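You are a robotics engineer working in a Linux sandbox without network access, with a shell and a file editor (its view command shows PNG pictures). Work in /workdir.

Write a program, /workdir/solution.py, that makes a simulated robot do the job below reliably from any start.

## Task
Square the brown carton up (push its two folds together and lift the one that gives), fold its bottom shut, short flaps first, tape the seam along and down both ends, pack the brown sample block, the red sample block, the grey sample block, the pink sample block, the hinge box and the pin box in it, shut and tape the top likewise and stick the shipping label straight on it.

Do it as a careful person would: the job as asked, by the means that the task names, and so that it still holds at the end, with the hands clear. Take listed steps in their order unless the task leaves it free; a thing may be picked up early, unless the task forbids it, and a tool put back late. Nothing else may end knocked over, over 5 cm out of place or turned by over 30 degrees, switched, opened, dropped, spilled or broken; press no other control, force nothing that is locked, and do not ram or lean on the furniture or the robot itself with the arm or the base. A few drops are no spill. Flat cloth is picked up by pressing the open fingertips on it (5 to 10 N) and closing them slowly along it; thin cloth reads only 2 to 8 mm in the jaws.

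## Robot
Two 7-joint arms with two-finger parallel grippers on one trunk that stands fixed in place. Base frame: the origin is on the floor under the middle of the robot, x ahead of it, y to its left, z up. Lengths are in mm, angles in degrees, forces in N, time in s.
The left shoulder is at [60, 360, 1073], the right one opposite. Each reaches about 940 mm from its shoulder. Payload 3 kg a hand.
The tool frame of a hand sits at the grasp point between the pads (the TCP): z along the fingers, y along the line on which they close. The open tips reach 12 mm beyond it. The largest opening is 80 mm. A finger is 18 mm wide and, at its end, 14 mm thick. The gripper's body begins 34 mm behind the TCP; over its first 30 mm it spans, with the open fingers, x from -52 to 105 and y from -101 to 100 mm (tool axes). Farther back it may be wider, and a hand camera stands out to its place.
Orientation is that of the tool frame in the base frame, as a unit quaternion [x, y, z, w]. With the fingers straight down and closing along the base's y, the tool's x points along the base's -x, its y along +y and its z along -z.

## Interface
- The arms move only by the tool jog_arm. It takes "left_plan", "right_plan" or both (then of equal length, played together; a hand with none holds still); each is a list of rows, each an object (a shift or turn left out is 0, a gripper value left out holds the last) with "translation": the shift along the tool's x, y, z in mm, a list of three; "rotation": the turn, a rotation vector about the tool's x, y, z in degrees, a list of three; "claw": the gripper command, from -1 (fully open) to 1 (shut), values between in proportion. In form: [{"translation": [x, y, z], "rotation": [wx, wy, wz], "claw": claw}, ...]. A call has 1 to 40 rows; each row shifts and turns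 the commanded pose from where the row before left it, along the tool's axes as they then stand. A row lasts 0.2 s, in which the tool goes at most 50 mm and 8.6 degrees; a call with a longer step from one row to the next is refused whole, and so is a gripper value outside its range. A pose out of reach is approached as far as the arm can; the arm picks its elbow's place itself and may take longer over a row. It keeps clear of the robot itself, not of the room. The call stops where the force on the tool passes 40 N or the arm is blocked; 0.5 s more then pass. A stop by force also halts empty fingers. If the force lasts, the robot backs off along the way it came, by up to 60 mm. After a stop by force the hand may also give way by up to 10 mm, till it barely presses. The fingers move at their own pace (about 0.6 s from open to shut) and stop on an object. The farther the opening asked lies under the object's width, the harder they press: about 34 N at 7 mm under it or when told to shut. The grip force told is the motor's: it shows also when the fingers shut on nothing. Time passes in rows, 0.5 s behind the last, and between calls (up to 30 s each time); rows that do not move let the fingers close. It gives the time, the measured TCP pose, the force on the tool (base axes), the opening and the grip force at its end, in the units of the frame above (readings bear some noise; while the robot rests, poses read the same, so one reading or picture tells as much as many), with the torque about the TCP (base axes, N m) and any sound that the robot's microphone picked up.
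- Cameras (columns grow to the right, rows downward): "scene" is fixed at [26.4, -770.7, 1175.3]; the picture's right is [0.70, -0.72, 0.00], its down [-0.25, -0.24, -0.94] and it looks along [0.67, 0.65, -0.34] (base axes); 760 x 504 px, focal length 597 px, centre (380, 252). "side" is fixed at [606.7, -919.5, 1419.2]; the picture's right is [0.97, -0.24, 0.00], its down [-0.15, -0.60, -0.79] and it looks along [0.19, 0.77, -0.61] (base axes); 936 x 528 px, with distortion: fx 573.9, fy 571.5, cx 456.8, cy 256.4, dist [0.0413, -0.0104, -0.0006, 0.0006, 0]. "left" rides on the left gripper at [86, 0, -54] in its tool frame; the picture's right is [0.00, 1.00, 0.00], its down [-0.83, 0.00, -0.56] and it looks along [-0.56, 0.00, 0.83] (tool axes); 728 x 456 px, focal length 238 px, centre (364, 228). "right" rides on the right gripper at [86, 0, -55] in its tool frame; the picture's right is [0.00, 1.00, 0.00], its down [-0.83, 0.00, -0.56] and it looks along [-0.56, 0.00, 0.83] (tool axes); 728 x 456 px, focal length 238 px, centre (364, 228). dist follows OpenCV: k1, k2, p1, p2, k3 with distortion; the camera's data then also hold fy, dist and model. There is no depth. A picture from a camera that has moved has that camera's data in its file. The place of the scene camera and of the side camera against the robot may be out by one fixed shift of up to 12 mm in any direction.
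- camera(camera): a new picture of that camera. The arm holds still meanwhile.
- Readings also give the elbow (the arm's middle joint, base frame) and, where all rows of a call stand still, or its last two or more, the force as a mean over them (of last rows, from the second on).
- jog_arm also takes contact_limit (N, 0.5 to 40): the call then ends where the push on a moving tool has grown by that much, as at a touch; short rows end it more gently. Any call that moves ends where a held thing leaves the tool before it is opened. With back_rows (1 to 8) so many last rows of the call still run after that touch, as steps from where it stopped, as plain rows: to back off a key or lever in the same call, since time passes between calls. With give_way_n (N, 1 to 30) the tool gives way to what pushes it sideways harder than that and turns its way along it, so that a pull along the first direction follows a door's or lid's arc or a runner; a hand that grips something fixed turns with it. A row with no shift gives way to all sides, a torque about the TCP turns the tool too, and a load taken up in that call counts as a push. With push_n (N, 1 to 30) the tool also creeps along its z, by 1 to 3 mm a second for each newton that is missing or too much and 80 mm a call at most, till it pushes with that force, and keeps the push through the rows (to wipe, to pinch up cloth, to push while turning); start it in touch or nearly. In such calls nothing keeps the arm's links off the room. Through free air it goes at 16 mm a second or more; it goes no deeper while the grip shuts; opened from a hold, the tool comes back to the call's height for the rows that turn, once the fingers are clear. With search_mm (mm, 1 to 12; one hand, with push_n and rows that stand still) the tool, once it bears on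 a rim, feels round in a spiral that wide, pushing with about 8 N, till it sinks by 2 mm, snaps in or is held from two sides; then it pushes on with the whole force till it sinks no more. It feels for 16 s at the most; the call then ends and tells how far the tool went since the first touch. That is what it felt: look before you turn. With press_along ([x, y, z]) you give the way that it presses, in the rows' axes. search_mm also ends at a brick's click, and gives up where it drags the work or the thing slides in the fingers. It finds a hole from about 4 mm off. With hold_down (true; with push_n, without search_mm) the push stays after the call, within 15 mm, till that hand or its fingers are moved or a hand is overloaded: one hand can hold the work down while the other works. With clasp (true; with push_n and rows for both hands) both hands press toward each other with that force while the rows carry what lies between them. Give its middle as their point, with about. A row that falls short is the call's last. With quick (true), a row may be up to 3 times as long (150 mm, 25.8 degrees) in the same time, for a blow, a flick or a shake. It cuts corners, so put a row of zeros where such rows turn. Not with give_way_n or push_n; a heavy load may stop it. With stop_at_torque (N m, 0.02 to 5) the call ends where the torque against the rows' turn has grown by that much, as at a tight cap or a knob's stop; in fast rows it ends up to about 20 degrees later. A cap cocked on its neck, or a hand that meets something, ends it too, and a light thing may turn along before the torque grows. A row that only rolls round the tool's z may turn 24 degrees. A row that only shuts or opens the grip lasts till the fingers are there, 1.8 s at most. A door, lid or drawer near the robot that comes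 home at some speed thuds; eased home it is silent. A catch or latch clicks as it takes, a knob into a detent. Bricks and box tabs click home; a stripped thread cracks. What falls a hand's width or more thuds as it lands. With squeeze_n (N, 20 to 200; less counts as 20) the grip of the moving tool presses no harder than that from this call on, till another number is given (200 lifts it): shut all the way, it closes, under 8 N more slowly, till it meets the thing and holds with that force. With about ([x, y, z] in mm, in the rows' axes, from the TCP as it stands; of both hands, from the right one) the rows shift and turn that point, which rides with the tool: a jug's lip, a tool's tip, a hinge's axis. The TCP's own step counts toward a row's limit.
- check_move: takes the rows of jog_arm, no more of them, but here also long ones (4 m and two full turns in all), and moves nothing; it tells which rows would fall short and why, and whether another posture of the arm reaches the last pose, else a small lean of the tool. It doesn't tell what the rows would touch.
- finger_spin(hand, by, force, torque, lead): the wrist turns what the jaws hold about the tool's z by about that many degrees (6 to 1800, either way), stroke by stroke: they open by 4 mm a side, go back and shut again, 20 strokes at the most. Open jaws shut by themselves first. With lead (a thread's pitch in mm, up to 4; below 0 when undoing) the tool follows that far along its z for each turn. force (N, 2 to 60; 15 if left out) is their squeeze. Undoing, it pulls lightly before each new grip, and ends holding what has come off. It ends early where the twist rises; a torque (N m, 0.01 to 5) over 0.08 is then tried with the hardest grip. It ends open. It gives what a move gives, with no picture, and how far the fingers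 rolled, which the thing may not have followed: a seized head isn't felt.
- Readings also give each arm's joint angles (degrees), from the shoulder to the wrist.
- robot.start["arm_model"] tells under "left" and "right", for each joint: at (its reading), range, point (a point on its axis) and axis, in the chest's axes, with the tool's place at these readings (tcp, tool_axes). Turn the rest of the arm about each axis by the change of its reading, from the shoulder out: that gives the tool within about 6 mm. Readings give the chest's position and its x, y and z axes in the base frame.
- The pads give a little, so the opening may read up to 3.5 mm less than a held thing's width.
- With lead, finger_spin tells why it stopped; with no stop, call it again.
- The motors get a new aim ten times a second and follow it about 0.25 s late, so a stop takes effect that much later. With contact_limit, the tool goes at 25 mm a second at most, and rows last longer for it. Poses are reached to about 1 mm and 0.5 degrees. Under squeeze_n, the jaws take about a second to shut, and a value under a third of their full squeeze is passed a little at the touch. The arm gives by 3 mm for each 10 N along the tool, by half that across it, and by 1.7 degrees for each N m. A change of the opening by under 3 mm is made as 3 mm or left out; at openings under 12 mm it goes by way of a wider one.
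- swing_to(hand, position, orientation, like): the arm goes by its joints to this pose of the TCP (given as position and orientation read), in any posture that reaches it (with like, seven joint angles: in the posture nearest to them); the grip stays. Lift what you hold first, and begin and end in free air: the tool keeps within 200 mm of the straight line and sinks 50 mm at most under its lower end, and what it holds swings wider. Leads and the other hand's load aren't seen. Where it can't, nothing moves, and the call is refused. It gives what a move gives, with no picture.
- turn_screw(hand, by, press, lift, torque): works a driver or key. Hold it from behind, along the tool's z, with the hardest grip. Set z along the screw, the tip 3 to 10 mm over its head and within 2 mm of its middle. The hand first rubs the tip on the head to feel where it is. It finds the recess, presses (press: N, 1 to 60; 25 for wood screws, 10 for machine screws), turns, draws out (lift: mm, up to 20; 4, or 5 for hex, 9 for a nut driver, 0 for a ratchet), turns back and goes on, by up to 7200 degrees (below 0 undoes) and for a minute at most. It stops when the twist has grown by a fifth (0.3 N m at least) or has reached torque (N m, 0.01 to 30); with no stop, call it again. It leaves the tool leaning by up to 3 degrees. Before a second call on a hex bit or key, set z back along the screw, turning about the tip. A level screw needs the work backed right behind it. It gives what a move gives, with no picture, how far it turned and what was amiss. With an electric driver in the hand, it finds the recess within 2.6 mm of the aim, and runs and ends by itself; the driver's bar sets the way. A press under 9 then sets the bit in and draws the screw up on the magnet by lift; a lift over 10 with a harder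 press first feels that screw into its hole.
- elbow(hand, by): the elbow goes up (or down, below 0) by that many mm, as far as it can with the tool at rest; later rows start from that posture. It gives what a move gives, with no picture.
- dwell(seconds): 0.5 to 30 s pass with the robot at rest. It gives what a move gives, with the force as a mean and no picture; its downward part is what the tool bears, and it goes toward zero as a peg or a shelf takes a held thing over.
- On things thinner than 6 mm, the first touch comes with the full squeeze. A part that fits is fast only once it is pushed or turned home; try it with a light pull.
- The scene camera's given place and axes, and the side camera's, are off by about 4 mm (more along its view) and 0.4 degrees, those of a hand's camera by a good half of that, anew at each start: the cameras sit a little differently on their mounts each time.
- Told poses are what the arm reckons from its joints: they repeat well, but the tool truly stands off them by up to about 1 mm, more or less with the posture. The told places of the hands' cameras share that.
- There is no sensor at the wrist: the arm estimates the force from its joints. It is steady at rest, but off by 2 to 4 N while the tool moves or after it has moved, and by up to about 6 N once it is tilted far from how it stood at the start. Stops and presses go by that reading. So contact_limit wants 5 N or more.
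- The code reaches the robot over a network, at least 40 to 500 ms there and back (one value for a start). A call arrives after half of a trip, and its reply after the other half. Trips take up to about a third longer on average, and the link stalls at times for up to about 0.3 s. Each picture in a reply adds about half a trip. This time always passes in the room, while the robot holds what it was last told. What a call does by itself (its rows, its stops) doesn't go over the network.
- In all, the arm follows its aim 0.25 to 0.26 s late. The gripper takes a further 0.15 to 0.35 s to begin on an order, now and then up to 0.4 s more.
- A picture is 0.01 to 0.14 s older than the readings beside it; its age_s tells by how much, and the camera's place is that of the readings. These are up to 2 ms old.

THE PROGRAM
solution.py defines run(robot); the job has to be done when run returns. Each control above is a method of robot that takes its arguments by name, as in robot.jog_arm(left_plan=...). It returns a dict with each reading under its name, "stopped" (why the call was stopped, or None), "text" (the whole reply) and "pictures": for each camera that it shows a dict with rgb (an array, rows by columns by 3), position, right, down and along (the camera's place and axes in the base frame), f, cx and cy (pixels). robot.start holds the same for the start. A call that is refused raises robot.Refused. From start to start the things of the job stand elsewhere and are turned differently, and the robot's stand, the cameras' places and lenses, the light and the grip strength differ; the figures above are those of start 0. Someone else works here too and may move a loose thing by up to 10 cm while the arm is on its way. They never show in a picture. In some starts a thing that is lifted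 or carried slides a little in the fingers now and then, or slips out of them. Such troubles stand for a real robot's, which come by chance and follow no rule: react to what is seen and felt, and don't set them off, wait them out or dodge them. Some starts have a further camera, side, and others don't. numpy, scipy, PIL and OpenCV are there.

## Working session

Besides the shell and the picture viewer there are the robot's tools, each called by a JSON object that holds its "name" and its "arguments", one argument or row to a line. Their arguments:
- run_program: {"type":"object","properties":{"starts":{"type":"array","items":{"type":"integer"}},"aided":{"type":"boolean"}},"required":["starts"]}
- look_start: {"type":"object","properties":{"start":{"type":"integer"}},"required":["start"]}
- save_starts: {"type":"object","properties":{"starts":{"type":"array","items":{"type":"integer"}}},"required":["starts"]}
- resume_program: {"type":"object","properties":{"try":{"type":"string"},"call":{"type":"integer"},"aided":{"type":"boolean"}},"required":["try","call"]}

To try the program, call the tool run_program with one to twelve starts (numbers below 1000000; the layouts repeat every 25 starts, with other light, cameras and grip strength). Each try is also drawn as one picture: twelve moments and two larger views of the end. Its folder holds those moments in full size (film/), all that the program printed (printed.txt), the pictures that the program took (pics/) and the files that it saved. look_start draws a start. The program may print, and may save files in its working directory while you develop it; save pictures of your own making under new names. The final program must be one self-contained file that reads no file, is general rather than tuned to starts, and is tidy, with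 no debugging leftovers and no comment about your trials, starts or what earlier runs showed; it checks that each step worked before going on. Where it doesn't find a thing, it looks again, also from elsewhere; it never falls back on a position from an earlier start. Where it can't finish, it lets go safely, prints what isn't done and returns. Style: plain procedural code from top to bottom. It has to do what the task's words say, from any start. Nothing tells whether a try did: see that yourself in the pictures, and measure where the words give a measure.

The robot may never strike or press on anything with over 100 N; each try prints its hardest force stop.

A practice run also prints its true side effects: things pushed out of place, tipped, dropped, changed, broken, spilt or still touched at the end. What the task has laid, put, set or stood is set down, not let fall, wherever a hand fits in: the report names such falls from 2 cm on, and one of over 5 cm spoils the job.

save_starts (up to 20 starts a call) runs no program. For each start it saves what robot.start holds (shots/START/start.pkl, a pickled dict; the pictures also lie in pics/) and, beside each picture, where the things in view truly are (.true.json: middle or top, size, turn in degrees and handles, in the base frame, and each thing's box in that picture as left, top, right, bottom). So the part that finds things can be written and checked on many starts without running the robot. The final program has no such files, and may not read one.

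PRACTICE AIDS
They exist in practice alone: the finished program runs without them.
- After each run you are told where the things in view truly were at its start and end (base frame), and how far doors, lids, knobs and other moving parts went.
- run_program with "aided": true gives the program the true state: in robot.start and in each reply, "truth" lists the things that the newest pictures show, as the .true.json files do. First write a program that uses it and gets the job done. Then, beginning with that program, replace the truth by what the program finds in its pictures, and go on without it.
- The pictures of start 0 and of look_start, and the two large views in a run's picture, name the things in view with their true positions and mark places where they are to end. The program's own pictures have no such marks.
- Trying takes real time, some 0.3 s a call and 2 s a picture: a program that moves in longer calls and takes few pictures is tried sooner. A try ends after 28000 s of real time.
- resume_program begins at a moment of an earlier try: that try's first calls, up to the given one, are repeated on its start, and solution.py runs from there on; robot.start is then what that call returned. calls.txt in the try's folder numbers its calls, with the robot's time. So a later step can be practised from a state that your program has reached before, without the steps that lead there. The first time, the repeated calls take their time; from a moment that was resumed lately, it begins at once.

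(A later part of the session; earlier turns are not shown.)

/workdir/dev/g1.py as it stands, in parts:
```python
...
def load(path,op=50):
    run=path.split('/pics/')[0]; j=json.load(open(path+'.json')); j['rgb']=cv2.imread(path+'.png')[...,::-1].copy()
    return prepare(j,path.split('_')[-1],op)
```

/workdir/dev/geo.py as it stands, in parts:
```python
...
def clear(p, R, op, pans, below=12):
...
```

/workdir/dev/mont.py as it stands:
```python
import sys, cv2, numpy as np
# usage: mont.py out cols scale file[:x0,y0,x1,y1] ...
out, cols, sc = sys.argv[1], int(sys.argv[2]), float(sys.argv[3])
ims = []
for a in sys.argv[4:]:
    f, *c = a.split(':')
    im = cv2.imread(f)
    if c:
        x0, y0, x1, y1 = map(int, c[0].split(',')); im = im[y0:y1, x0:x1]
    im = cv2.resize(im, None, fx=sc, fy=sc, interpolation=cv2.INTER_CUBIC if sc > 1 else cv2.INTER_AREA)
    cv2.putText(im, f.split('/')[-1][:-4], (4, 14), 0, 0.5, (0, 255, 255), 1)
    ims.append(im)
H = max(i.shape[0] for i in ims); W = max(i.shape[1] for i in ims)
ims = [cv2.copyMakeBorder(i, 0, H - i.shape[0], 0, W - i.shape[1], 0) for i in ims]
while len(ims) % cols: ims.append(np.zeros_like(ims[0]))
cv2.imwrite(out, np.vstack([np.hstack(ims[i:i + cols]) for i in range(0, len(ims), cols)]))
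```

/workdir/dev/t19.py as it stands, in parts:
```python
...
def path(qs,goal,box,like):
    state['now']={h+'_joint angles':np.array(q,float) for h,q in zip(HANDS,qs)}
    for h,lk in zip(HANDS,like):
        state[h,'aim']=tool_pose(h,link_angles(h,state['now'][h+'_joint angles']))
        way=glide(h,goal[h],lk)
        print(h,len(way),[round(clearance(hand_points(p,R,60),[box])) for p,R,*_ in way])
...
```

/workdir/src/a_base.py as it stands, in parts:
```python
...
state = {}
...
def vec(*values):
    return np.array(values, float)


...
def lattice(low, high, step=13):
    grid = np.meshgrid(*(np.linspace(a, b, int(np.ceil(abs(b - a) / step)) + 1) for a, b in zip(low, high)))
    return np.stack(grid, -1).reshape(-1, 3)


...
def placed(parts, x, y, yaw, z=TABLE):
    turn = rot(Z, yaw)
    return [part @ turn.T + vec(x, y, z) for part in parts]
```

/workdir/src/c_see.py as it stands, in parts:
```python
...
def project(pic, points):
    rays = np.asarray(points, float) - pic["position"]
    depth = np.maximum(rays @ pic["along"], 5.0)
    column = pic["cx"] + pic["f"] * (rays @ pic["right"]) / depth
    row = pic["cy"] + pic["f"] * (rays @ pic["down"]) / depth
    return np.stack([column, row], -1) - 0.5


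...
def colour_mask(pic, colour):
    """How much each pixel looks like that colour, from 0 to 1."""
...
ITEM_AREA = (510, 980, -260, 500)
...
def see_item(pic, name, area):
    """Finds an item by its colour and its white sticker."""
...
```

```bash
cd /workdir && cat src/i_tape.py src/j_turn.py src/k_pack.py src/m_run.py
```

```text
# ---------------------------------------------------------------- taping

TAPING_POSTURE = (-10, 45, -10, -75, 105, 108, 140)
END, TOP = 136.5, 13.0
GUN_LENGTH = 175.0


def gun_pose(y, z, lean):
    """The right hand when the gun's roller is at y, z of the rim's frame and its handle trails by lean."""
    u, v = -sin(lean) * Y - cos(lean) * Z, sin(lean) * Z - cos(lean) * Y
    return at_rim(vec(-2, y, z) - state["gun length"] * u + 27 * v, np.column_stack([u, v, np.cross(u, v)]) @ DOWN)


def steady_pose(above, aside=0, back=0):
    """The left hand's shut fingers on the far flap, beside the gun's way."""
    return at_rim(vec(65 + aside, 60 + back, 18 + above), rot(Z, -70) @ rot(X, -42) @ rot(Z, -115) @ DOWN, 0)


def roll(*steps, speed=30):
    """Leads the roller through steps (y, z, lean) and gives what was heard meanwhile."""
    state["heard"], state["roller"] = "", steps[-1]
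    move(right=[gun_pose(*step) for step in steps], speed=speed, turn=18)
    if not 17 < opening("right") < 25:
        raise Trouble("the gun has slipped in the fingers")
    return state["heard"]


def feel_gun_length():
    """Feels with the roller for the carton's top, which tells how far it stands out of the hand. Tells whether that is as it should be."""
    state["roller"] = (-95, TOP, -2)
    touch = shifted(gun_pose(*state["roller"]), -45 * state["rim"][1][:, 0])
    move(right=shifted(touch, 30 * Z), speed=90, turn=18)
    if not gun_sits_well() or not move(right=shifted(touch, -12 * Z), contact_limit=6, speed=15):
        return False
    state["gun length"] += aim("right")[0][2] - touch[0][2]
    move(right=shifted(aim("right"), 20 * Z), speed=30)
    return abs(state["gun length"] - GUN_LENGTH) < 15


def bring_gun():
    """Fetches the gun; if it shifts in the fingers on the way, lays it down and takes it anew."""
    for _ in range(5):
        state["gun length"] = GUN_LENGTH
        take_gun(145)
        carry_gun(gun_pose(-175, 60, -30), TAPING_POSTURE)
        if gun_sits_well() and feel_gun_length():
            return
        lift_gun_off()
        carry_gun_off(GUN_PARK)
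    raise Trouble("the gun keeps shifting in the fingers")


def take_bearings():
    """Lets the right hand rest in free air, and notes the force that it then feels and its opening."""
    settle("right")
    state["free"] = vec(*state["now"]["right_ft_force"]), opening("right")


def presses_hard(inward, limit):
    """Whether the gun is pushed back with more than limit, or pries the jaws open."""
    force, width = state["free"]
    return (force - state["now"]["right_ft_force"]) @ state["rim"][1] @ vec(0, *inward) > limit or opening("right") > width + 0.4


def press_on(path, inward, most):
    """Rolls the tape on, stretch by stretch. Where none is heard to unroll, it goes over that stretch again, further inward.

    Gives how much further that was in the end.
    """
    depth = 0
    for stretch in zip(path, path[1:]):
        while "rip" not in roll(*(step + depth * vec(*inward, 0) for step in stretch)):
            if depth >= most or presses_hard(inward, 7):
                break
            depth += 2
    return depth


def steady_carton():
    """Takes the left hand from the seam, which the tape now holds, to the far flap, and presses that."""
    move(left=[hold_pose(90, 30), shifted(hold_pose(90, 50), state["rim"][1] @ (90 * X), 0), steady_pose(30, 30)], speed=80)
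    move(left=steady_pose(8), speed=80)
    settle("left")
    move(left=steady_pose(-10), speed=30)


def roll_tape():
    """Rolls the tape up one end wall, along the seam and down the other end wall, and cuts it there.

    The roller goes round the corners in the air, because it would jam on them.
    """
    roll((-150, 35, -25), (-155, 0, -38), (-147, -62, -38), speed=70)
    take_bearings()
    press_on([(3.5 - END, z, -38) for z in (-62, -40, -23, -2)], (1, 0), 8)
    roll((-END, 8, -36), (-131, 18, -22), (-118, 20, -2))
    take_bearings()
    press_on([(y, TOP - 1.5, -2) for y in (-118, *range(-110, 0, 20))], (0, -1), 4)
    steady_carton()
    press_on([(y, TOP - 1.5, -2) for y in (*range(-10, 100, 20), 121)], (0, -1), 4)
    roll((125, TOP + 3, 5), (135, TOP + 3, 35), (END + 7, 6, 56), (END + 7, -12, 56))
    take_bearings()
    wall = END - press_on([(END + 1, -12, 56), (END, -14, 56)], (-1, 0), 10)
    roll((wall - 1, -26, 56))
    wall -= press_on([(wall - 1, -26, 56), (wall - 1.5, -48, 56)], (-1, 0), 4)
    for deeper in (1.5, 3.5, 5.5):
        if "snap" in roll((wall - deeper, -55, 56), (wall - deeper, -55, 39), speed=20) or "snap" in roll((wall - deeper, -55, 36)):
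            return
    raise Trouble("the tape was not cut")


def lift_gun_off():
    """Takes the gun off the carton, wherever its roller is on it."""
    if state["roller"] is not None:
        (y, z, lean), state["roller"] = state["roller"], None
        if abs(y) > 125:
            y = 172 * np.sign(y)
            move(right=gun_pose(y, z + 2, lean), speed=50)
        move(right=[gun_pose(y, 60, np.clip(lean, -30, 20)), gun_pose(np.clip(y, -110, -60), 90, 0)], speed=90, turn=18)


def draw_back():
    """Takes the left hand and the gun off the carton."""
    if opening("left") > 10:
        move(left=[hold_pose(90, 30), shifted(hold_pose(90, 100), state["rim"][1] @ (70 * Y))], speed=80)
    else:
        move(left=steady_pose(30, 30), speed=80)
    move(left=steady_pose(170, 190, 200), speed=120)
    lift_gun_off()


def shows_tape(pic, y, z):
    """Whether the spot y, z of the rim's frame looks more orange than the card beside it."""
    origin, axes = state["rim"]
    spots = project(pic, origin + vec(*((x, y, z) for x in (0, -55, 55))) @ axes.T).astype(np.float32)
    middle, *beside = cv2.remap(cv2.blur(pic["red"] - pic["blue"], (5, 5)), spots[None, :, 0], spots[None, :, 1], cv2.INTER_LINEAR)[0]
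    return middle > np.mean(beside) + 0.13


def tape_is_whole():
    origin, axes = state["rim"]
    travel(right=facing("right", origin + axes @ vec(-150, -270, 130), origin - 30 * Z))
    spots = [(y, 0) for y in range(10, 120, 20)] + [(123.5, z) for z in (-12, -28, -46)]
    pics = {hand: look(hand) for hand in HANDS}
    return all(shows_tape(pics[hand], SIDE[hand] * y, z) for hand in HANDS for y, z in spots)


def tape_seam(lower):
    if not carton_is_at(TAPING_PLACE):
        carry_between_hands(TAPING_PLACE, lower)
        find_carton((*TAPING_PLACE, 90), *state["shape"])
    hold_flaps_shut(lower)
    state["roller"] = None
    try:
        bring_gun()
        roll_tape()
    finally:
        draw_back()
    carry_gun_off(GUN_PARK if lower == OPEN else state["gun's place"])
    set_rim(find_carton(state["carton"], SHUT, lower), lower)
    if min(state["carton"][4:6]) < 68:
        raise Trouble("the tape does not hold the flaps")
    if not tape_is_whole():
        raise Trouble("the tape has a gap")


# ---------------------------------------------------------------- turning the carton over

TURNING_PLACE = vec(640, -240, 0)
LEVEL_POSTURES = ((-10, 45, -20, -100, -115, 125, 25), (-28, 40, 8, -110, 76, 92, -16))


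def upright_clasp(place, shear, z, gap):
    """Both hands from above, the sides of their fingers gap mm off the end walls of the carton at place."""
    middle, turn = vec(*place[:2], z), rot(Z, place[2] + shear - 90)
    return {hand: (middle + rot(Z, place[2]) @ (SIDE[hand] * (132.5 + gap) * Y), turn @ tool(-Z, SIDE[hand] * Y), 60) for hand in HANDS}


def carry_between_hands(goal, lower):
    """Takes the shut carton between both hands and sets it down at goal."""
    values = state["carton"]
    start, shear = values[:3], values[3]
    z = carton_pose(values, False, lower)[0][2] + 35
    travel(*upright_clasp(start, shear, z + 70, 12).values())
    move_both([upright_clasp(start, shear, z, 12)], speed=80)
    settle(*HANDS)
    move_both([upright_clasp(start, shear, z, -2.5), upright_clasp(start, shear, z + 6, -2.5)], speed=25)
    move_both([upright_clasp(place, shear, z + 6, -2.5) for place in np.linspace(start, goal, 8)[1:]], speed=100, turn=25)
    move_both([upright_clasp(goal, shear, z, -2.5), upright_clasp(goal, shear, z, 20)], speed=30)
    move_both([upright_clasp(goal, shear, z + 70, 40)])
    state["carton"] = vec(*goal, *values[3:])


def level_clasp(middle, roll, gap):
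    """Both hands nearly level, their fingertips gap mm off the end walls, rolled toward the robot."""
    return {hand: (middle + SIDE[hand] * (137.4 + gap) * Y, rot(Y, -roll) @ tool(vec(0, -SIDE[hand] * sin(75), -cos(75)), Z), 44)
            for hand in HANDS}


def tumble(point, angle, start, goal):
    """Gives the carton, tipped by angle so far, a quarter turn between the hands, which hold it at its point.

    Its middle goes from start to goal, and its lowest edge stays close to the table.
    """
    corners = np.vstack(carton_parts(90, SHUT, OPEN)) - point

    def held(turned, lift, gap):
        turn = rot(Y, angle + turned)
        middle = start + (goal - start) * np.clip(turned / 30 - 2, 0, 1) + turn @ point
        return level_clasp(vec(*middle[:2], TABLE + lift - (corners @ turn.T)[:, 2].min()), 90 - turned, gap)

    travel(*held(0, 60 if angle else 130, 30 if angle else 70).values(), like=LEVEL_POSTURES)
    move_both([held(0, 0, 12)], speed=80)
    settle(*HANDS)
    move_both([held(0, 0, -3.5), held(0, 8, -3.5)], speed=25)
    move_both([held(turned, 8, -3.5) for turned in range(10, 91, 10)], speed=100, turn=25)
    move_both([held(90, 0, -3.5), held(90, 0, 10)], speed=25)
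    move_both([held(90, 60, 30)])


def turn_carton_over():
    carry_between_hands(TURNING_PLACE, OPEN)
    tumble(vec(0, 0, 0), 0, TURNING_PLACE, TURNING_PLACE)
    tumble(vec(-33, 0, -27.5), 90, TURNING_PLACE, PACKING_PLACE)
    move(*(shifted(aim(hand), vec(0, 40 * SIDE[hand], 160)) for hand in HANDS))
    values = find_carton((*PACKING_PLACE, 90), OPEN, SHUT)
    set_rim(values, OPEN)
    if sum(shows_tape(pic, y, 0) for pic in state["views"] for y in range(-90, 91, 30)) > 10:
        state["shape"] = (SHUT, OPEN, False)
        raise Trouble("the carton is still bottom up")


# ---------------------------------------------------------------- packing

WRIST_OVER_FLAPS = 777


def packing_grip(name):
    """The grip on the item where it belongs: in two piles in the carton's middle, which leaves the short flaps room to swing down."""
    names, values = list(ITEMS), state["carton"]
    k = names.index(name)
    yaw = values[2] + 180 * (k % 2)
    hold = item_grip(name, (*values[:2] + 42 * vec(cos(yaw), sin(yaw)), yaw), 0)
    return shifted(hold, (4 + sum(ITEMS[under][1][2] for under in names[k % 2:k:2])) * Z, hold[2])


def bring_for_packing(name):
    carton = (state["carton"], *OPEN_BOUNDS)
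    for _ in range(12):
        turn = best_grip(name, state["items"][name], obstacles(name, carton), (0, 180))
        if turn is None:
            make_room(name, carton, OVER_FLAPS)
        elif bring_item(name, turn, packing_grip(name), OVER_FLAPS):
            return
    raise Trouble(f"the {name} could not be picked up")


def watch_carton():
    """Where the right hand's camera sees the open carton."""
    pic, values = look("right"), state["carton"]
    return fit(lambda place: carton_shape([*place, *values[2:]], SHUT), values[:2], (20, 20), [(pic, colour_mask(pic, "brown"))], (16, 8, 4))[0]


def pack_items():
    """The left hand packs, while the right hand's camera watches that the carton stays where it is."""
    if not carton_is_at(PACKING_PLACE, 7):
        carry_by_flaps(PACKING_PLACE, SHUT)
    values = state["carton"]
    travel(right=facing("right", vec(600, values[1] - 420, 1120), vec(*values[:2], 850)))
    find_items(state["items"])
    before = watch_carton()
    for name in list(state["items"]):
        bring_for_packing(name)
        if np.linalg.norm(watch_carton() - before) > 6:
            raise Trouble("the carton has been moved")
        set_item_down(packing_grip(name), OVER_FLAPS, WRIST_OVER_FLAPS)
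        del state["items"][name]
    find_carton(values, OPEN, SHUT)


# ---------------------------------------------------------------- the job

def back_off():
    """Lifts the hands clear, and puts back the gun or the item that they hold."""
    for hand in (*HANDS, "left"):
        position, turn = aim(hand)
        within_reach = [z for z in range(900, 1081, 20) if leeway(hand, (vec(*position[:2], z), turn)) > 25]
        try:
            if state[hand, "load"] is None and 1 < opening(hand) < 27:
                grip(hand, 30)
            rise(hand, max(within_reach, default=0), speed=100)
        except Trouble as trouble:
            print(f"backing off: {trouble}")
    settle(*HANDS)
    if state["left", "load"] is not None:
        travel(left=shifted(state["left", "load"], 230 * Z))
        set_item_down(state["left", "load"], OVER_FLAPS)
    if state["right", "load"] is not None:
        carry_gun_off(GUN_PARK)


def persist(step, *args):
    """Does a step. If it goes wrong, backs off, looks for the carton again and tries anew."""
    for attempt in range(4):
        try:
            if attempt and state["shape"]:
                find_carton(state["carton"], *state["shape"])
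            return step(*args)
        except Trouble as trouble:
            print(f"{step.__name__}: {trouble}")
            back_off()
    raise Trouble("it went wrong four times")


STEPS = (("find the things", survey),
         ("clear the carton's place", clear_carton_area),
         ("lay the tape gun aside", park_gun),
         ("open the carton", open_carton),
         ("stand it on end", stand_carton),
         ("square it up", square_carton),
         ("fold the bottom's short flaps", fold_short_flaps, OPEN),
         ("fold the bottom's long flaps", fold_long_flaps, OPEN),
         ("tape the bottom", tape_seam, OPEN),
         ("lay the tape gun aside again", park_gun),
         ("turn the carton over", turn_carton_over),
         ("pack it", pack_items),
         ("carry it to the taping place", carry_by_flaps, TAPING_PLACE, SHUT),
         ("fold the top's short flaps", fold_short_flaps, SHUT),
         ("fold the top's long flaps", fold_long_flaps, SHUT),
         ("tape the top", tape_seam, SHUT),
         ("carry it to the labelling place", carry_to_labelling_place),
         ("take the label", take_label),
         ("lay it on the carton", lay_label),
         ("press it down", press_label),
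         ("put the tape gun back", put_gun_back))


def run(robot):
    state.clear()
    state.update(robot=robot, now=dict(robot.start), heard="", shape=None)
    for hand in HANDS:
        state[hand, "aim"], state[hand, "load"] = measured(hand), None
    for k, (_, *step) in enumerate(STEPS):
        try:
            persist(*step)
        except (Trouble, robot.Refused) as trouble:
            print(f"Stopped, because {trouble}. Not done: {', '.join(what for what, *_ in STEPS[k:])}.")
            return
    print("The carton is packed, taped and labelled.")
```

```bash
cd /workdir && cat dev/g1.py dev/gs.py dev/x1.py dev/dbg.py dev/r2.py dev/mk.sh; ls dev; ls runs | tail -40
```

```text
import sys,json,pickle; sys.path.insert(0,'/workdir'); sys.path.insert(0,'/workdir/dev')
import numpy as np, cv2
exec(open('/workdir/solution.py').read().split('# ======== debug layer')[0])
import cam
np.set_printoptions(precision=1,suppress=True,linewidth=200)
def load(path,op=50):
    run=path.split('/pics/')[0]; j=json.load(open(path+'.json')); j['rgb']=cv2.imread(path+'.png')[...,::-1].copy()
    return prepare(j,path.split('_')[-1],op)
exec(open('/workdir/dev/g1.py').read())
import glob,os
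def cases():
    out=[]
    for run in sorted(glob.glob('/workdir/runs/07[378]_start*')+glob.glob('/workdir/runs/069_start*')):
        if not os.path.exists(run+'/state_survey.pkl'): continue
        s=pickle.load(open(run+'/state_survey.pkl','rb')); fs=sorted(glob.glob(run+'/pics/*_left.png'))
        out+=[(run,f[:-4],s['items']['grey sample block']) for f in fs[1:4]]
        if os.path.exists(run+'/state_turn_carton_over.pkl'):
            s=pickle.load(open(run+'/state_turn_carton_over.pkl','rb'))
            k=[int(l.split()[0]) for l in open(run+'/trace.txt') if 'turn_carton_over' in l][-1]
            for f in fs:
                p=json.load(open(f[:-4]+'.json'))['position']
                if int(f[-12:-9])>k and abs(p[2]-1097)<8 and abs(p[1]-110)<8: out.append((run,f[:-4],s['items']['grey sample block'])); break
    return out
def pic_of(c):
    state.clear(); state.update(pickle.load(open(c[0]+'/state_survey.pkl','rb'))); return load(c[1],80)
if __name__=='__main__':
    C=cases(); print(len(C)); ims=[]
    for c in C:
        p=pic_of(c); x,y,_=c[2]; ims.append(from_above(p,p['rgb'][...,::-1].copy(),762,(x-55,x+55,y-55,y+55),1.1)[:100,:100])
    ims+=[0*ims[0]]*(-len(ims)%14)
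    cv2.imwrite('/tmp/m.png',np.vstack([np.hstack(ims[i:i+14]) for i in range(0,len(ims),14)]))

def run(robot):
    def things():
        r = state['robot'].camera(camera='left'); note(r)
        return [t for t in r['truth'] if t['name'] in ('sample block', 'hinge box', 'pin box')]
    def steps():
        for h in HANDS: state[h, 'load'] = None
        state['shape'] = None
        survey(); log = {k: [] for k in 'ABC'}
        for k in range(27):
            var = 'ABC'[k % 3]
            travel(left=(vec(670, 110, 1000), rot(Y, 8) @ DOWN, 80)); ts = things()
            places = [(vec(*t['centre'][:2], t['yaw']), t) for t in ts]; best = None
            for place, t in places:
                if t['name'] != 'sample block' or abs(t['centre'][2] - 751) > 2: continue
                boxes = [(p, (-37, -25, 0), (37, 25, u['foot_top_z'][1] - TABLE)) for p, u in places if u is not t] + obstacles('', (state['carton'], *FLAT_BOUNDS))[-3:]
                for turn in (0, 180):
                    hold = item_grip('red sample block', place, turn); axes = rot(Z, place[2] + turn)
                    hold = shifted(hold, (0 if var == 'A' else -8.5) * Z + (OFF_MIDDLE if var == 'C' else 0) * axes[:, 0], hold[2])
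                    room = hand_room(shifted(hold, 3 * Z, hold[2]), boxes) - 0.02 * np.linalg.norm(place[:2] - (680, 130))
                    if room > 0 and (best is None or room > best[0]): best = room, hold
            if best is None: break
            hold = best[1]
            travel(left=shifted(hold, 90 * Z, hold[2])); settle('left'); move(left=shifted(hold, 20 * Z), speed=120)
            if move(left=hold, contact_limit=7): rise('left', 880); log[var].append('T'); continue
            grip('left', 0, squeeze_n=20 if var == 'A' else 200)
            move(left=shifted(hold, 15 * Z), speed=40); move(left=shifted(hold, 140 * Z))
            move(left=[shifted(hold, vec(0, -60, 140)), shifted(hold, 140 * Z)], speed=60)
            p, R = measured('left'); near = min(things(), key=lambda t: np.linalg.norm(t['centre'] - p))
            d = near['centre'][2] - p[2] - (751 - hold[0][2])
            if opening('left') < 40: log[var].append(f'DROP{k}')
            else:
                log[var].append('.' if abs(d) < 1.6 and min(near['tilt'], 180 - near['tilt']) < 3 else f"({k}:{d:.0f},{near['tilt']})")
                move(left=shifted(hold, 50 * Z)); move(left=shifted(hold, -2 * Z), contact_limit=6, speed=25)
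            grip('left', 62); rise('left', 880)
        say({k: ''.join(v) for k, v in log.items()}, state['now']['left_grip_force'])
    guarded(robot, steps)

# ======== debug layer
import pickle, time, traceback
np.set_printoptions(precision=1, suppress=True, linewidth=200)
D = {'calls': 0, 'truth': {}, 'fit': 0}
class Proxy:
    def __init__(s, r): s.r = r; s.start = r.start; s.Refused = r.Refused
    def __getattr__(s, n):
        def f(**kw):
            r = getattr(s.r, n)(**kw); D['calls'] += 1
            if r.get('truth'):
                for t in r['truth']: D['truth'][t['name']] = dict(t, at=r.get('clock', state['now']['clock']))
            if 'left_position' in r:
                ex = [l for l in r['text'].split('\n') if l.strip() and not l.startswith(('clock', 'left_', 'right_', 'chest', 'stopped', 'truth', 'taken', 'left joints', 'right joints', 'stops so far'))]
                who = [fr.name for fr in traceback.extract_stack() if fr.name not in ('move', 'move_both', 'f', 'travel', 'grip', 'look', 'rise', '<listcomp>', 'w')][-1]
                with open('trace.txt', 'a') as fo:
                    fo.write(f"{D['calls']} {r['clock']} {who} " + ' | '.join(f"{[round(a) for a in r[h + '_position']]} F{r[h + '_ft_force']} T{r[h + '_ft_torque']} o{r[h + '_opening']} q{[round(a) for a in r[h + '_joint angles']]}" for h in HANDS if n == 'jog_arm' and h + '_plan' in kw or n != 'jog_arm' and h in kw.values()) + f" {(r.get('stopped') or '')[:90]} {' / '.join(ex)[:150] if n != 'camera' else 'CAM'}\n")
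                if any('leant' in l for l in ex): print('  !', who, [l for l in ex if 'leant' in l])
            return r
        return f
def tr(name): return D['truth'].get(name, {})
def flaps():
    return ' '.join(f"{''.join(w[0] for w in n.split()[2:])}{t['now']:.0f}" for n, t in sorted(D['truth'].items()) if 'now' in t and t['at'] > state['now']['clock'] - 4)
def say(*a): print(f"[{D['calls']} {state['now']['clock']:.0f}s]", *a)
def dump(name, obj):
    D['fit'] += 1; pickle.dump(obj, open(f"{name}{D['calls']:03d}.pkl", 'wb'))
def slim(p): return {k: v for k, v in p.items() if k not in ('red', 'blue', 'light')}
def keep(): return {k: v for k, v in state.items() if k not in ('robot', 'now', 'views')}
_see_carton = see_carton
def see_carton(pics, guess, upper, lower, lying=False):
    v, q = _see_carton(pics, guess, upper, lower, lying)
    dump('carton', dict(pics=[slim(p) for p in pics], guess=guess, upper=upper, lower=lower, lying=lying, v=v, q=q, truth=dict(D['truth']), state=keep()))
    c = tr('brown carton'); e = ''
    if c and c['at'] > state['now']['clock'] - 4:
        m, R = carton_pose(v, lying, lower); sd = R @ vec(85 * sin(v[3]) + 1.75, -85 * cos(v[3]), 0)
        e = f"err{min((m + k * sd - c['centre'] for k in (1, -1)), key=np.linalg.norm)} yaw{c['yaw']}"
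    if not D.get('quiet'): say('carton', v, f'q{q:.2f}', e, flaps())
    return v, q
def checkpoint(name):
    say('==', name); pickle.dump(keep(), open(f'state_{name}.pkl', 'wb'))
def begin(robot, saved=None):
    state.clear(); state.update(pickle.load(open(saved, 'rb')) if saved else {})
    state.update(robot=Proxy(robot), now=dict(robot.start), heard='')
    if not saved: state.update({(h, 'aim'): measured(h) for h in HANDS})
def probe(tag):
    pic = look('right'); dump('gun_' + tag, dict(pic=slim(pic), pose=measured('right'), aim=aim('right'), truth=tr('red tape gun'), state=keep()))
    g = tr('red tape gun'); p, R = measured('right'); n = state['now']
    say(tag, 'gun', R.T @ (np.array(g['centre']) - p) if g and g['at'] > n['clock'] - 1 else None, 'off', p - aim('right')[0], 'F', n['right_ft_force'], n['left_ft_force'], 'o', n['right_opening'], 'heard', state['heard'].split()); state['heard'] = ''
def guarded(robot, steps, saved=None):
    begin(robot, saved)
    try: steps()
    except Trouble as t: say('TROUBLE', str(t)[:150], [(f.name, f.lineno) for f in traceback.extract_tb(t.__traceback__)][2:-1])
def peek(tag, cam='scene'):
    state['robot'].camera(camera=cam); n = state['now']; c = tr('brown carton'); g = tr('red tape gun'); p, R = measured('right')
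    say(tag, 'box', box_in_rim(), flaps(), 'gun', R.T @ (np.array(g['centre']) - p) if g and g['at'] > n['clock'] - 1 else None, 'offR', p - aim('right')[0], 'FR', n['right_ft_force'], 'FL', n['left_ft_force'], 'o', n['right_opening'], state['heard'].split()); state['heard'] = ''
def resumed(robot, steps, path):
    d = pickle.load(open('/workdir/runs/' + path, 'rb')); d = d.get('state', d)
    state.clear(); state.update(d); state.update(robot=Proxy(robot), now=dict(robot.start), heard='')
    if 'clock' not in state['now']: note(state['robot'].dwell(seconds=0.5))
    state.update({(h, 'aim'): measured(h) for h in HANDS})
    try: steps()
    except Trouble as t: say('TROUBLE', str(t)[:150], [(f.name, f.lineno) for f in traceback.extract_tb(t.__traceback__)][2:-1])
def true_box():
    c = tr('brown carton'); R = rot(Z, c['yaw'] + 90); m = np.array(c['centre'])
    return min((m + k * 86.75 * R[:, 0] for k in (1, -1)), key=lambda q: np.linalg.norm((q - state['rim'][0])[:2])), wrap(c['yaw'] + 90, 180)
def box_in_rim():
    m, yaw = true_box(); o, R = state['rim']
    return vec(*(R.T @ (m - o))[:2], wrap(yaw - np.degrees(np.arctan2(R[1, 0], R[0, 0])), 180))

_run, _persist, _handle, _press_on, _gaps = run, persist, handle_width, press_on, tape_is_whole
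def persist(step, *args):
    _persist(step, *args); name = step.__name__ + ('2' if args and args[-1] == SHUT else '')
    pickle.dump(keep(), open(f'state_{name}.pkl', 'wb')); D.setdefault('done', []).append(f"{name}@{D['calls']}")
def handle_width():
    v = _handle(); D.setdefault('handle', []).append(v); return v
def press_on(*a):
    d = _press_on(*a); D.setdefault('depth', []).append(d); return d
def tape_is_whole():
    g = _gaps(); say('whole', g, D.pop('depth', ''), round(state['gun length'], 1)); return g
_draw_back = draw_back
def draw_back():
    _draw_back()
_floc = find_label_on_carton
def find_label_on_carton():
    r = _floc(); t = tr('shipping label'); D['label'] = vec(*r); return r
def run(robot):
    D['quiet'] = True
    try: _run(Proxy(robot))
    finally: say(' '.join(D.get('done', [])[-2:]), 'label', D.get('label'), 'thuds', [l.split()[0] + l.split()[2] for l in open('trace.txt') if 'thud' in l])
#!/bin/bash
cd /workdir; cat src/[a-y]_*.py $(for f in "$@"; do echo dev/$f; done) > solution.py; python3 -m py_compile solution.py && python3 -m pyflakes solution.py 2>/dev/null | head; echo built $(wc -l < solution.py)
cam.py
cuts.py
dbg.py
dry.sh
e1.py
e10.py
e11.py
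e12.py
e13.py
e2.py
e3.py
e4.py
e5.py
e6.py
e7.py
e8.py
e9.py
f1.py
f2.py
fits.py
g1.py
g2.py
g3.py
g4.py
geo.py
gs.py
gs2.py
gs3.py
gunk.py
h1.py
h2.py
i2.py
i3.py
i4.py
kin.py
kin0.py
l1.py
lay.py
lib0.py
mk.sh
mock.py
mont.py
r1.py
r2.py
show.py
stubs.py
t.sh
t1.py
t10.py
t11.py
t11b.py
t12.py
t13.py
t14.py
t15.py
t16.py
t17.py
t18.py
t19.py
t2.py
t20.py
t21.py
t22.py
t3.py
t4.py
t5.py
t6.py
t7.py
t8.py
t9.py
tr.sh
v1.py
v10.py
v2.py
v3.py
v4.py
v5.py
v6.py
v7.py
v8.py
v9.py
w1.py
w1f.py
walls.py
x1.py
073_start20
074_start17
075_start17
076_start17
077_start0
077_start1
077_start3
077_start4
077_start6
077_start8
078_start10
078_start11
078_start12
078_start14
078_start15
078_start2
078_start3
078_start7
078_start8
078_start9
079_start10
080_start10
081_start12
081_start16
081_start18
081_start19
081_start2
081_start21
081_start22
081_start23
081_start24
081_start3
081_start5
081_start9
082_start0
082_start1
082_start19
082_start2
082_start3
082_start5
```

```bash
cd /workdir && ls runs/081_start23/pics | head -30; ls runs/081_start23; cat dev/i4.py; cat dev/t11.py
```

```text
000_left.json
000_left.png
000_right.json
000_right.png
000_scene.json
000_scene.png
000_side.json
000_side.png
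002_left.json
002_left.png
003_right.json
003_right.png
005_left.json
005_left.png
006_right.json
006_right.png
009_left.json
009_left.png
010_right.json
010_right.png
016_left.json
016_left.png
017_right.json
017_right.png
019_left.json
019_left.png
020_right.json
020_right.png
023_left.json
023_left.png
calls.txt
carton062.pkl
carton075.pkl
carton086.pkl
carton093.pkl
carton100.pkl
carton109.pkl
carton168.pkl
carton199.pkl
carton433.pkl
carton442.pkl
carton451.pkl
film
film.png
pics
printed.txt
solution.py
state_clear_carton_area.pkl
state_fold_long_flaps.pkl
state_fold_short_flaps.pkl
state_open_carton.pkl
state_park_gun.pkl
state_square_carton.pkl
state_stand_carton.pkl
state_survey.pkl
state_tape_seam.pkl
state_turn_carton_over.pkl
trace.txt
exec(open('/workdir/dev/g1.py').read())
import glob, os
from multiprocessing import Pool
def job(st):
    state.update(pickle.load(open(f'/workdir/runs/077_start{st}/state_survey.pkl','rb')))
    out=[]; rng=np.random.default_rng(st)
    for f in sorted(glob.glob(f'/workdir/runs/077_start{st}/pics/*_left.json'))[4:]:
        j=json.load(open(f))
        if not (895<j['position'][2]<925 and j['along'][2]<-0.8): continue
        p=load(f[:-5],80); turn=np.column_stack([p[k] for k in AXES])@np.array([MOUNT[k] for k in AXES]); tcp=p['position']-turn@MOUNT['position']
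        area=(tcp[0]-70,tcp[0]+70,tcp[1]-70,tcp[1]+70)
        r=[(n,)+see_item(p,n,area) for n in ITEMS]; r=[x for x in r if x[2]>0.4 and np.linalg.norm(x[1][:2]-tcp[:2])<30]
        for n,v,q in r:
            errs=[]
            for k in range(3):
                w,q2=see_item_near(p,n,v+rng.uniform(-4,4,3)); d=w-v; d[2]=wrap(d[2],180); errs.append(f'{np.abs(d).max():.1f}/{q2:.2f}')
            out.append(f"{st} {f[-13:-10]} {n[:5]} q{q:.2f} "+' '.join(errs))
        if not r: out.append(f'{st} {f[-13:-10]} none')
        if len(out)>11: break
    return out
with Pool(5) as P:
    for o in P.map(job,[0,1,4,6,8]): print(' | '.join(o))
import sys,time,os; os.environ['OMP_NUM_THREADS']='1'; os.environ['OPENBLAS_NUM_THREADS']='1'; sys.path.insert(0,'/workdir'); sys.path.insert(0,'/workdir/dev')
import numpy as np, solution as S
from solution import *
from lay import things
from multiprocessing import Pool
L=np.load('/workdir/tmp/labels.npy')
def one(a):
    n,seed=a; rng=np.random.default_rng(seed*100+n)
    T=things(n); blocks=[t for t in T if 'block' in t['name'] and 'goal' not in t['name']]; g=lambda k:[t for t in T if t['name']==k][0]
    if seed: rng.shuffle(blocks)
    P=lambda t,d=0: vec(*t['centre'][:2],t['yaw']+d)+rng.normal(0,1,3)*bool(seed)
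    state['items']=dict(zip(ITEMS,[P(t) for t in blocks[:4]]+[P(g('hinge box')),P(g('pin box'))]))
    state['label']=P(g('shipping label')); state['label'][2]=wrap(state['label'][2]+90,180); state['table end']=max(305,max(p[1] for p in state['items'].values())+50)
    c=g('brown carton'); a=c['yaw']; state['carton']=vec(c['centre'][0]+85*cos(a),c['centre'][1]+85*sin(a),a+90)
    out=[]; t0=time.process_time(); box=[(state['carton'],*FLAT_BOUNDS)]
    def moved(name):
        if seed<100 or rng.random()>0.12: return False
        for _ in range(30):
            h=rng.uniform(0,360); p=state['items'][name]+vec(*(rng.uniform(50,100)*vec(cos(h),sin(h))),rng.uniform(-30,30)); pts=item_points(name,p)
            if on_table(pts) and clearance(pts,obstacles(name,box[0]))>8 and np.linalg.norm(p[:2]-(60,360))<875: state['items'][name]=p; out.append(f"[{name[:4]}~{p[0]:.0f},{p[1]:.0f}]"); return True
        return False
    def carry(name,turn,place,h):
        if not moved(name): out.append(f"{name[:4]}{turn}>{place[0]:.0f},{place[1]:.0f}"); state['items'][name]=place
    def drag(name,touch,shift,h): out.append(f"{name[:4]}D{shift[0]:.0f},{shift[1]:.0f}p{np.degrees(np.arccos(-touch[1][2,2])):.0f}w{touch[2]}"); state['items'][name]=state['items'][name]+shift+rng.normal(0,2,3)
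    def bring(name,turn,goal,h):
        if moved(name): return False
        out.append(f"{hand_room(item_grip(name,state['items'][name],turn),obstacles(name,box[0])):.0f}"); return True
    S.carry_item,S.drag_item,S.bring_item=carry,drag,bring
    try:
        clear_carton_area(); out.append('|'); state['carton']=vec(*PACKING_PLACE,90); box[0]=(PACKING_PLACE,*OPEN_BOUNDS)
        for name in ITEMS: bring_for_packing(name); del state['items'][name]
    except Trouble as e: out.append('!!'+str(e)+str({k[:4]:v.round().tolist() for k,v in state['items'].items()})+f" label {state['label'].round()} end {state['table end']:.0f}")
    return f"{n}.{seed} {time.process_time()-t0:.0f}s "+' '.join(out)
if __name__=='__main__':
    seeds=eval(sys.argv[1]) if len(sys.argv)>1 else [0]
    R=Pool(os.cpu_count()).map(one,[(n,s) for s in seeds for n in range(25)],1)
    for r in R:
        if len(seeds)==1 or '!!' in r: print(r)
    print('moves',np.mean([r.count('>')+r.count('D') for r in R]),'drags',sum(r.count('D') for r in R),'max time',max(int(r.split()[1][:-1]) for r in R))
```

```bash
cd /workdir && bash dev/mk.sh >/dev/null; cat > dev/p1.py <<'E'
exec(open('/workdir/dev/gs.py').read().split("if __name__")[0])
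runs=sorted(glob.glob('/workdir/runs/0[678]*_start*'))
seen={}
for run in runs:
    if os.path.exists(run+'/state_survey.pkl'): seen[run.split('start')[1]]=run
for st,run in sorted(seen.items(),key=lambda a:int(a[0])):
    state.clear(); state.update(pickle.load(open(run+'/state_survey.pkl','rb')))
    fs=sorted(glob.glob(run+'/pics/*_left.png'))[1:4]; o=[]
    for n in ('pink sample block','red sample block','brown sample block'):
        pl=state['items'][n] if not (st=='23' and n[0]=='p') else vec(723,-18,82)
        for f in fs[::2]:
            p=load(f[:-4],80)
            pts=placed([lattice((-30,-20,22),(30,20,22),4)],*pl)[0]; px=np.round(project(p,pts)).astype(int); px=np.clip(px,0,(727,455))
            g=lambda k:np.median(p[k][px[:,1],px[:,0]],axis=0)
            o.append(f"{n[0]}({g('red'):.2f},{g('blue'):.2f},{g('light'):.2f}"+(f",{g('rgb').astype(int)})" if n[0]=='p' else ')'))
    print(st,' '.join(o))
E
python3 dev/p1.py
```

```text
0 p(0.23,-0.01,0.77,[204 151 136]) p(0.24,-0.02,0.74,[200 147 131]) r(1.08,-0.10,0.03) r(1.11,-0.11,-0.04) b(0.19,-0.21,0.52) b(0.18,-0.18,0.63)
1 p(0.21,-0.01,0.67,[248 188 164]) p(0.25,-0.03,0.53,[222 162 140]) r(0.84,-0.04,0.15) r(0.80,-0.04,0.24) b(0.22,-0.29,0.45) b(0.22,-0.28,0.29)
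2 p(0.11,0.01,0.74,[255 197 172]) p(0.20,-0.01,0.63,[242 172 148]) r(0.55,-0.00,0.43) r(0.47,0.01,0.49) b(0.20,-0.24,0.41) b(0.27,-0.31,-0.05)
3 p(0.26,-0.03,0.55,[165 114  96]) p(0.29,-0.03,0.39,[141  96  80]) r(0.56,0.01,0.49) r(0.69,-0.01,0.31) b(0.20,-0.23,0.52) b(0.18,-0.19,0.58)
4 p(0.22,-0.01,0.75,[225 169 150]) p(0.25,-0.02,0.63,[201 149 131]) r(0.61,-0.01,0.44) r(0.78,-0.03,0.17) b(0.17,-0.17,0.57) b(0.17,-0.16,0.60)
5 p(0.28,-0.02,0.61,[187 132 120]) p(0.27,-0.02,0.61,[185 132 120]) r(0.89,-0.03,0.01) r(0.77,-0.02,0.05) b(0.19,-0.19,0.49) b(0.27,-0.29,0.09)
6 p(0.25,-0.01,0.72,[147 109  97]) p(0.29,-0.03,0.40,[109  77  67]) r(0.74,-0.01,0.31) r(1.02,-0.07,-0.37) b(0.17,-0.17,0.59) b(0.20,-0.18,0.33)
7 p(0.09,-0.00,0.69,[255 220 198]) p(0.23,-0.01,0.53,[239 179 159]) r(0.42,0.01,0.48) r(0.63,-0.01,0.23) b(0.22,-0.27,0.41) b(0.27,-0.31,0.03)
8 p(0.26,-0.03,0.65,[197 140 127]) p(0.27,-0.03,0.62,[191 135 123]) r(1.01,-0.07,0.06) r(0.98,-0.06,-0.07) b(0.21,-0.21,0.44) b(0.19,-0.18,0.43)
9 p(0.25,-0.01,0.61,[178 126 110]) p(0.27,-0.03,0.54,[168 116 100]) r(0.56,0.01,0.46) r(0.68,-0.00,0.39) b(0.19,-0.20,0.51) b(0.16,-0.16,0.67)
10 p(0.28,-0.03,0.42,[165 117 103]) p(0.27,-0.03,0.51,[181 129 114]) r(1.09,-0.10,-0.13) r(1.15,-0.12,-0.19) b(0.21,-0.24,0.43) b(0.28,-0.31,-0.22)
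11 p(0.26,-0.02,0.65,[188 134 120]) p(0.26,-0.02,0.73,[203 145 129]) r(0.60,0.01,0.43) r(0.68,-0.00,0.34) b(0.20,-0.23,0.50) b(0.18,-0.20,0.57)
12 p(0.25,-0.02,0.67,[193 142 129]) p(0.29,-0.03,0.28,[132  94  84]) r(0.65,-0.00,0.41) r(0.84,-0.03,0.03) b(0.22,-0.27,0.46) b(0.21,-0.24,0.41)
13 p(0.23,-0.02,0.75,[234 184 178]) p(0.26,-0.03,0.59,[199 154 148]) r(0.85,-0.03,0.03) r(0.78,-0.02,0.24) b(0.22,-0.24,0.44) b(0.28,-0.30,0.12)
14 p(0.16,-0.02,0.59,[255 196 176]) p(0.27,-0.05,0.36,[217 151 131]) r(0.97,-0.08,0.02) r(1.06,-0.11,-0.12) b(0.15,-0.15,0.53) b(0.09,-0.12,0.59)
15 p(0.25,-0.01,0.75,[194 144 131]) p(0.28,-0.03,0.42,[140 101  90]) r(0.90,-0.04,0.06) r(0.77,-0.03,-0.05) b(0.20,-0.20,0.53) b(0.27,-0.29,-0.05)
16 p(0.27,-0.03,0.68,[229 171 165]) p(0.28,-0.03,0.54,[201 148 142]) r(0.68,-0.00,0.36) r(0.95,-0.05,-0.41) b(0.28,-0.35,0.10) b(0.28,-0.34,0.12)
17 p(0.24,-0.01,0.64,[242 176 153]) p(0.27,-0.03,0.37,[187 132 113]) r(0.89,-0.04,-0.06) r(0.83,-0.03,0.00) b(0.18,-0.18,0.54) b(0.19,-0.21,0.31)
18 p(0.21,-0.02,0.71,[252 193 182]) p(0.28,-0.04,0.34,[183 130 119]) r(0.82,-0.05,0.25) r(0.81,-0.04,0.20) b(0.17,-0.17,0.56) b(0.18,-0.20,0.41)
19 p(0.23,-0.01,0.72,[234 176 165]) p(0.26,-0.02,0.63,[213 158 145]) r(0.66,0.00,0.38) r(0.79,-0.02,0.16) b(0.25,-0.33,0.35) b(0.27,-0.33,0.22)
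20 p(0.25,-0.02,0.69,[217 160 148]) p(0.28,-0.03,0.50,[184 132 120]) r(0.91,-0.05,0.03) r(0.78,-0.02,-0.04) b(0.17,-0.17,0.59) b(0.19,-0.19,0.43)
21 p(0.27,-0.02,0.69,[191 137 122]) p(0.28,-0.04,0.54,[166 118 103]) r(0.96,-0.06,0.08) r(0.95,-0.06,-0.17) b(0.25,-0.33,0.41) b(0.28,-0.36,0.20)
22 p(0.24,-0.01,0.72,[218 161 146]) p(0.26,-0.02,0.63,[200 147 132]) r(0.64,-0.00,0.41) r(0.81,-0.02,0.08) b(0.18,-0.19,0.52) b(0.18,-0.18,0.46)
23 p(0.01,0.02,0.67,[249 227 212]) p(0.00,0.01,0.71,[255 235 221]) r(0.61,-0.01,0.26) r(0.78,-0.04,0.08) b(0.12,-0.16,0.50) b(0.19,-0.22,0.30)
24 p(0.25,-0.02,0.68,[215 153 134]) p(0.28,-0.03,0.47,[176 121 105]) r(0.93,-0.05,-0.01) r(0.81,-0.03,-0.03) b(0.22,-0.25,0.48) b(0.20,-0.22,0.48)
```

```bash
cd /workdir && cat > dev/p2.py <<'E'
exec(open('/workdir/dev/gs.py').read().split("if __name__")[0])
rows=[]
for run,pl in (('081_start23',(723,-18)),('078_start7',None),('078_start2',None)):
    run='/workdir/runs/'+run
    state.clear(); state.update(pickle.load(open(run+'/state_survey.pkl','rb')))
    pl=pl or state['items']['pink sample block']
    ims=[]
    for f in sorted(glob.glob(run+'/pics/*_left.png'))[1:4]:
        p=load(f[:-4],80); c=project(p,vec(pl[0],pl[1],755)).astype(int)
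        x0,y0=np.clip(c[0]-50,0,628),np.clip(c[1]-50,0,356); s=np.s_[y0:y0+100,x0:x0+100]
        ims+= [p['rgb'][s][...,::-1], np.dstack([np.uint8(255*colour_mask(p,'pink')[s])]*3)]
        print(run[-8:],f[-12:],see_item(p,'pink sample block',ITEM_AREA),state[('left','grey')], np.exp(state[('left','grey')])-4)
    rows.append(np.hstack(ims))
cv2.imwrite('/tmp/m.png',cv2.resize(np.vstack(rows),None,fx=2.4,fy=2.4,interpolation=cv2.INTER_CUBIC))
E
python3 dev/p2.py
```

```text
_start23 002_left.png (array([735.6,  -9.2, 349.9]), 0) [4.9 4.8 4.7] [124.1 115.  105.4]
_start23 005_left.png (array([736.3,  -6.8, 351. ]), 0) [4.9 4.8 4.7] [124.1 115.  105.4]
_start23 009_left.png (array([734.4,  -8.4, 349.7]), 0) [4.9 4.8 4.7] [124.1 115.  105.4]
8_start7 002_left.png (array([602.1,  45.5, 267.1]), np.float32(0.4558823)) [4.8 4.8 4.7] [118.1 112.2 101.2]
8_start7 006_left.png (array([680.3,  49.8, 271.7]), np.float32(0.918429)) [4.8 4.8 4.7] [118.1 112.2 101.2]
8_start7 009_left.png (array([680.9,  50.1, 271.8]), np.float32(0.9916898)) [4.8 4.8 4.7] [118.1 112.2 101.2]
8_start2 002_left.png (array([652.3,  74.3,   2.2]), np.float32(0.95202947)) [4.7 4.6 4.5] [110.7  96.1  83.1]
8_start2 005_left.png (array([652.7,  84.9,  -0.1]), 0) [4.7 4.6 4.5] [110.7  96.1  83.1]
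8_start2 009_left.png (array([652.4,  75.1,   2.4]), np.float32(0.9762219)) [4.7 4.6 4.5] [110.7  96.1  83.1]
```

View /tmp/m.png

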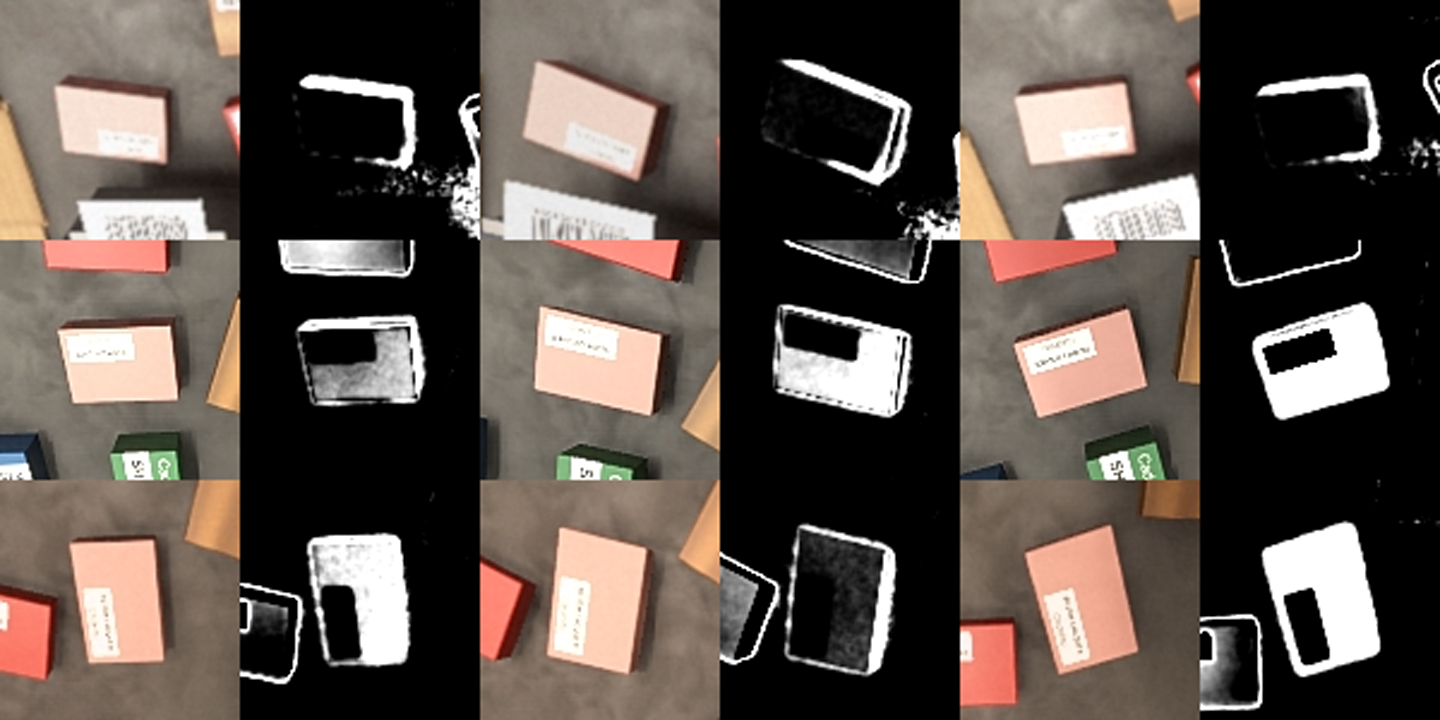

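```bash
cd /workdir && ls runs/081_start19/pics | grep left.png | tail -22 | tr '\n' ' '; echo; ls runs/081_start3/pics | grep left.png | tail -22 | tr '\n' ' '; python3 dev/mont.py /tmp/m.png 2 1.0 runs/081_start19/pics/362_left.png runs/081_start19/pics/364_left.png runs/081_start3/pics/358_left.png runs/081_start3/pics/362_left.png
```

```text
271_left.png 290_left.png 309_left.png 318_left.png 320_left.png 322_left.png 324_left.png 328_left.png 332_left.png 334_left.png 337_left.png 339_left.png 343_left.png 347_left.png 349_left.png 351_left.png 353_left.png 358_left.png 362_left.png 364_left.png 366_left.png 368_left.png 
279_left.png 285_left.png 304_left.png 314_left.png 316_left.png 319_left.png 321_left.png 325_left.png 329_left.png 331_left.png 333_left.png 335_left.png 339_left.png 344_left.png 346_left.png 348_left.png 350_left.png 354_left.png 358_left.png 360_left.png 362_left.png 364_left.png 
```

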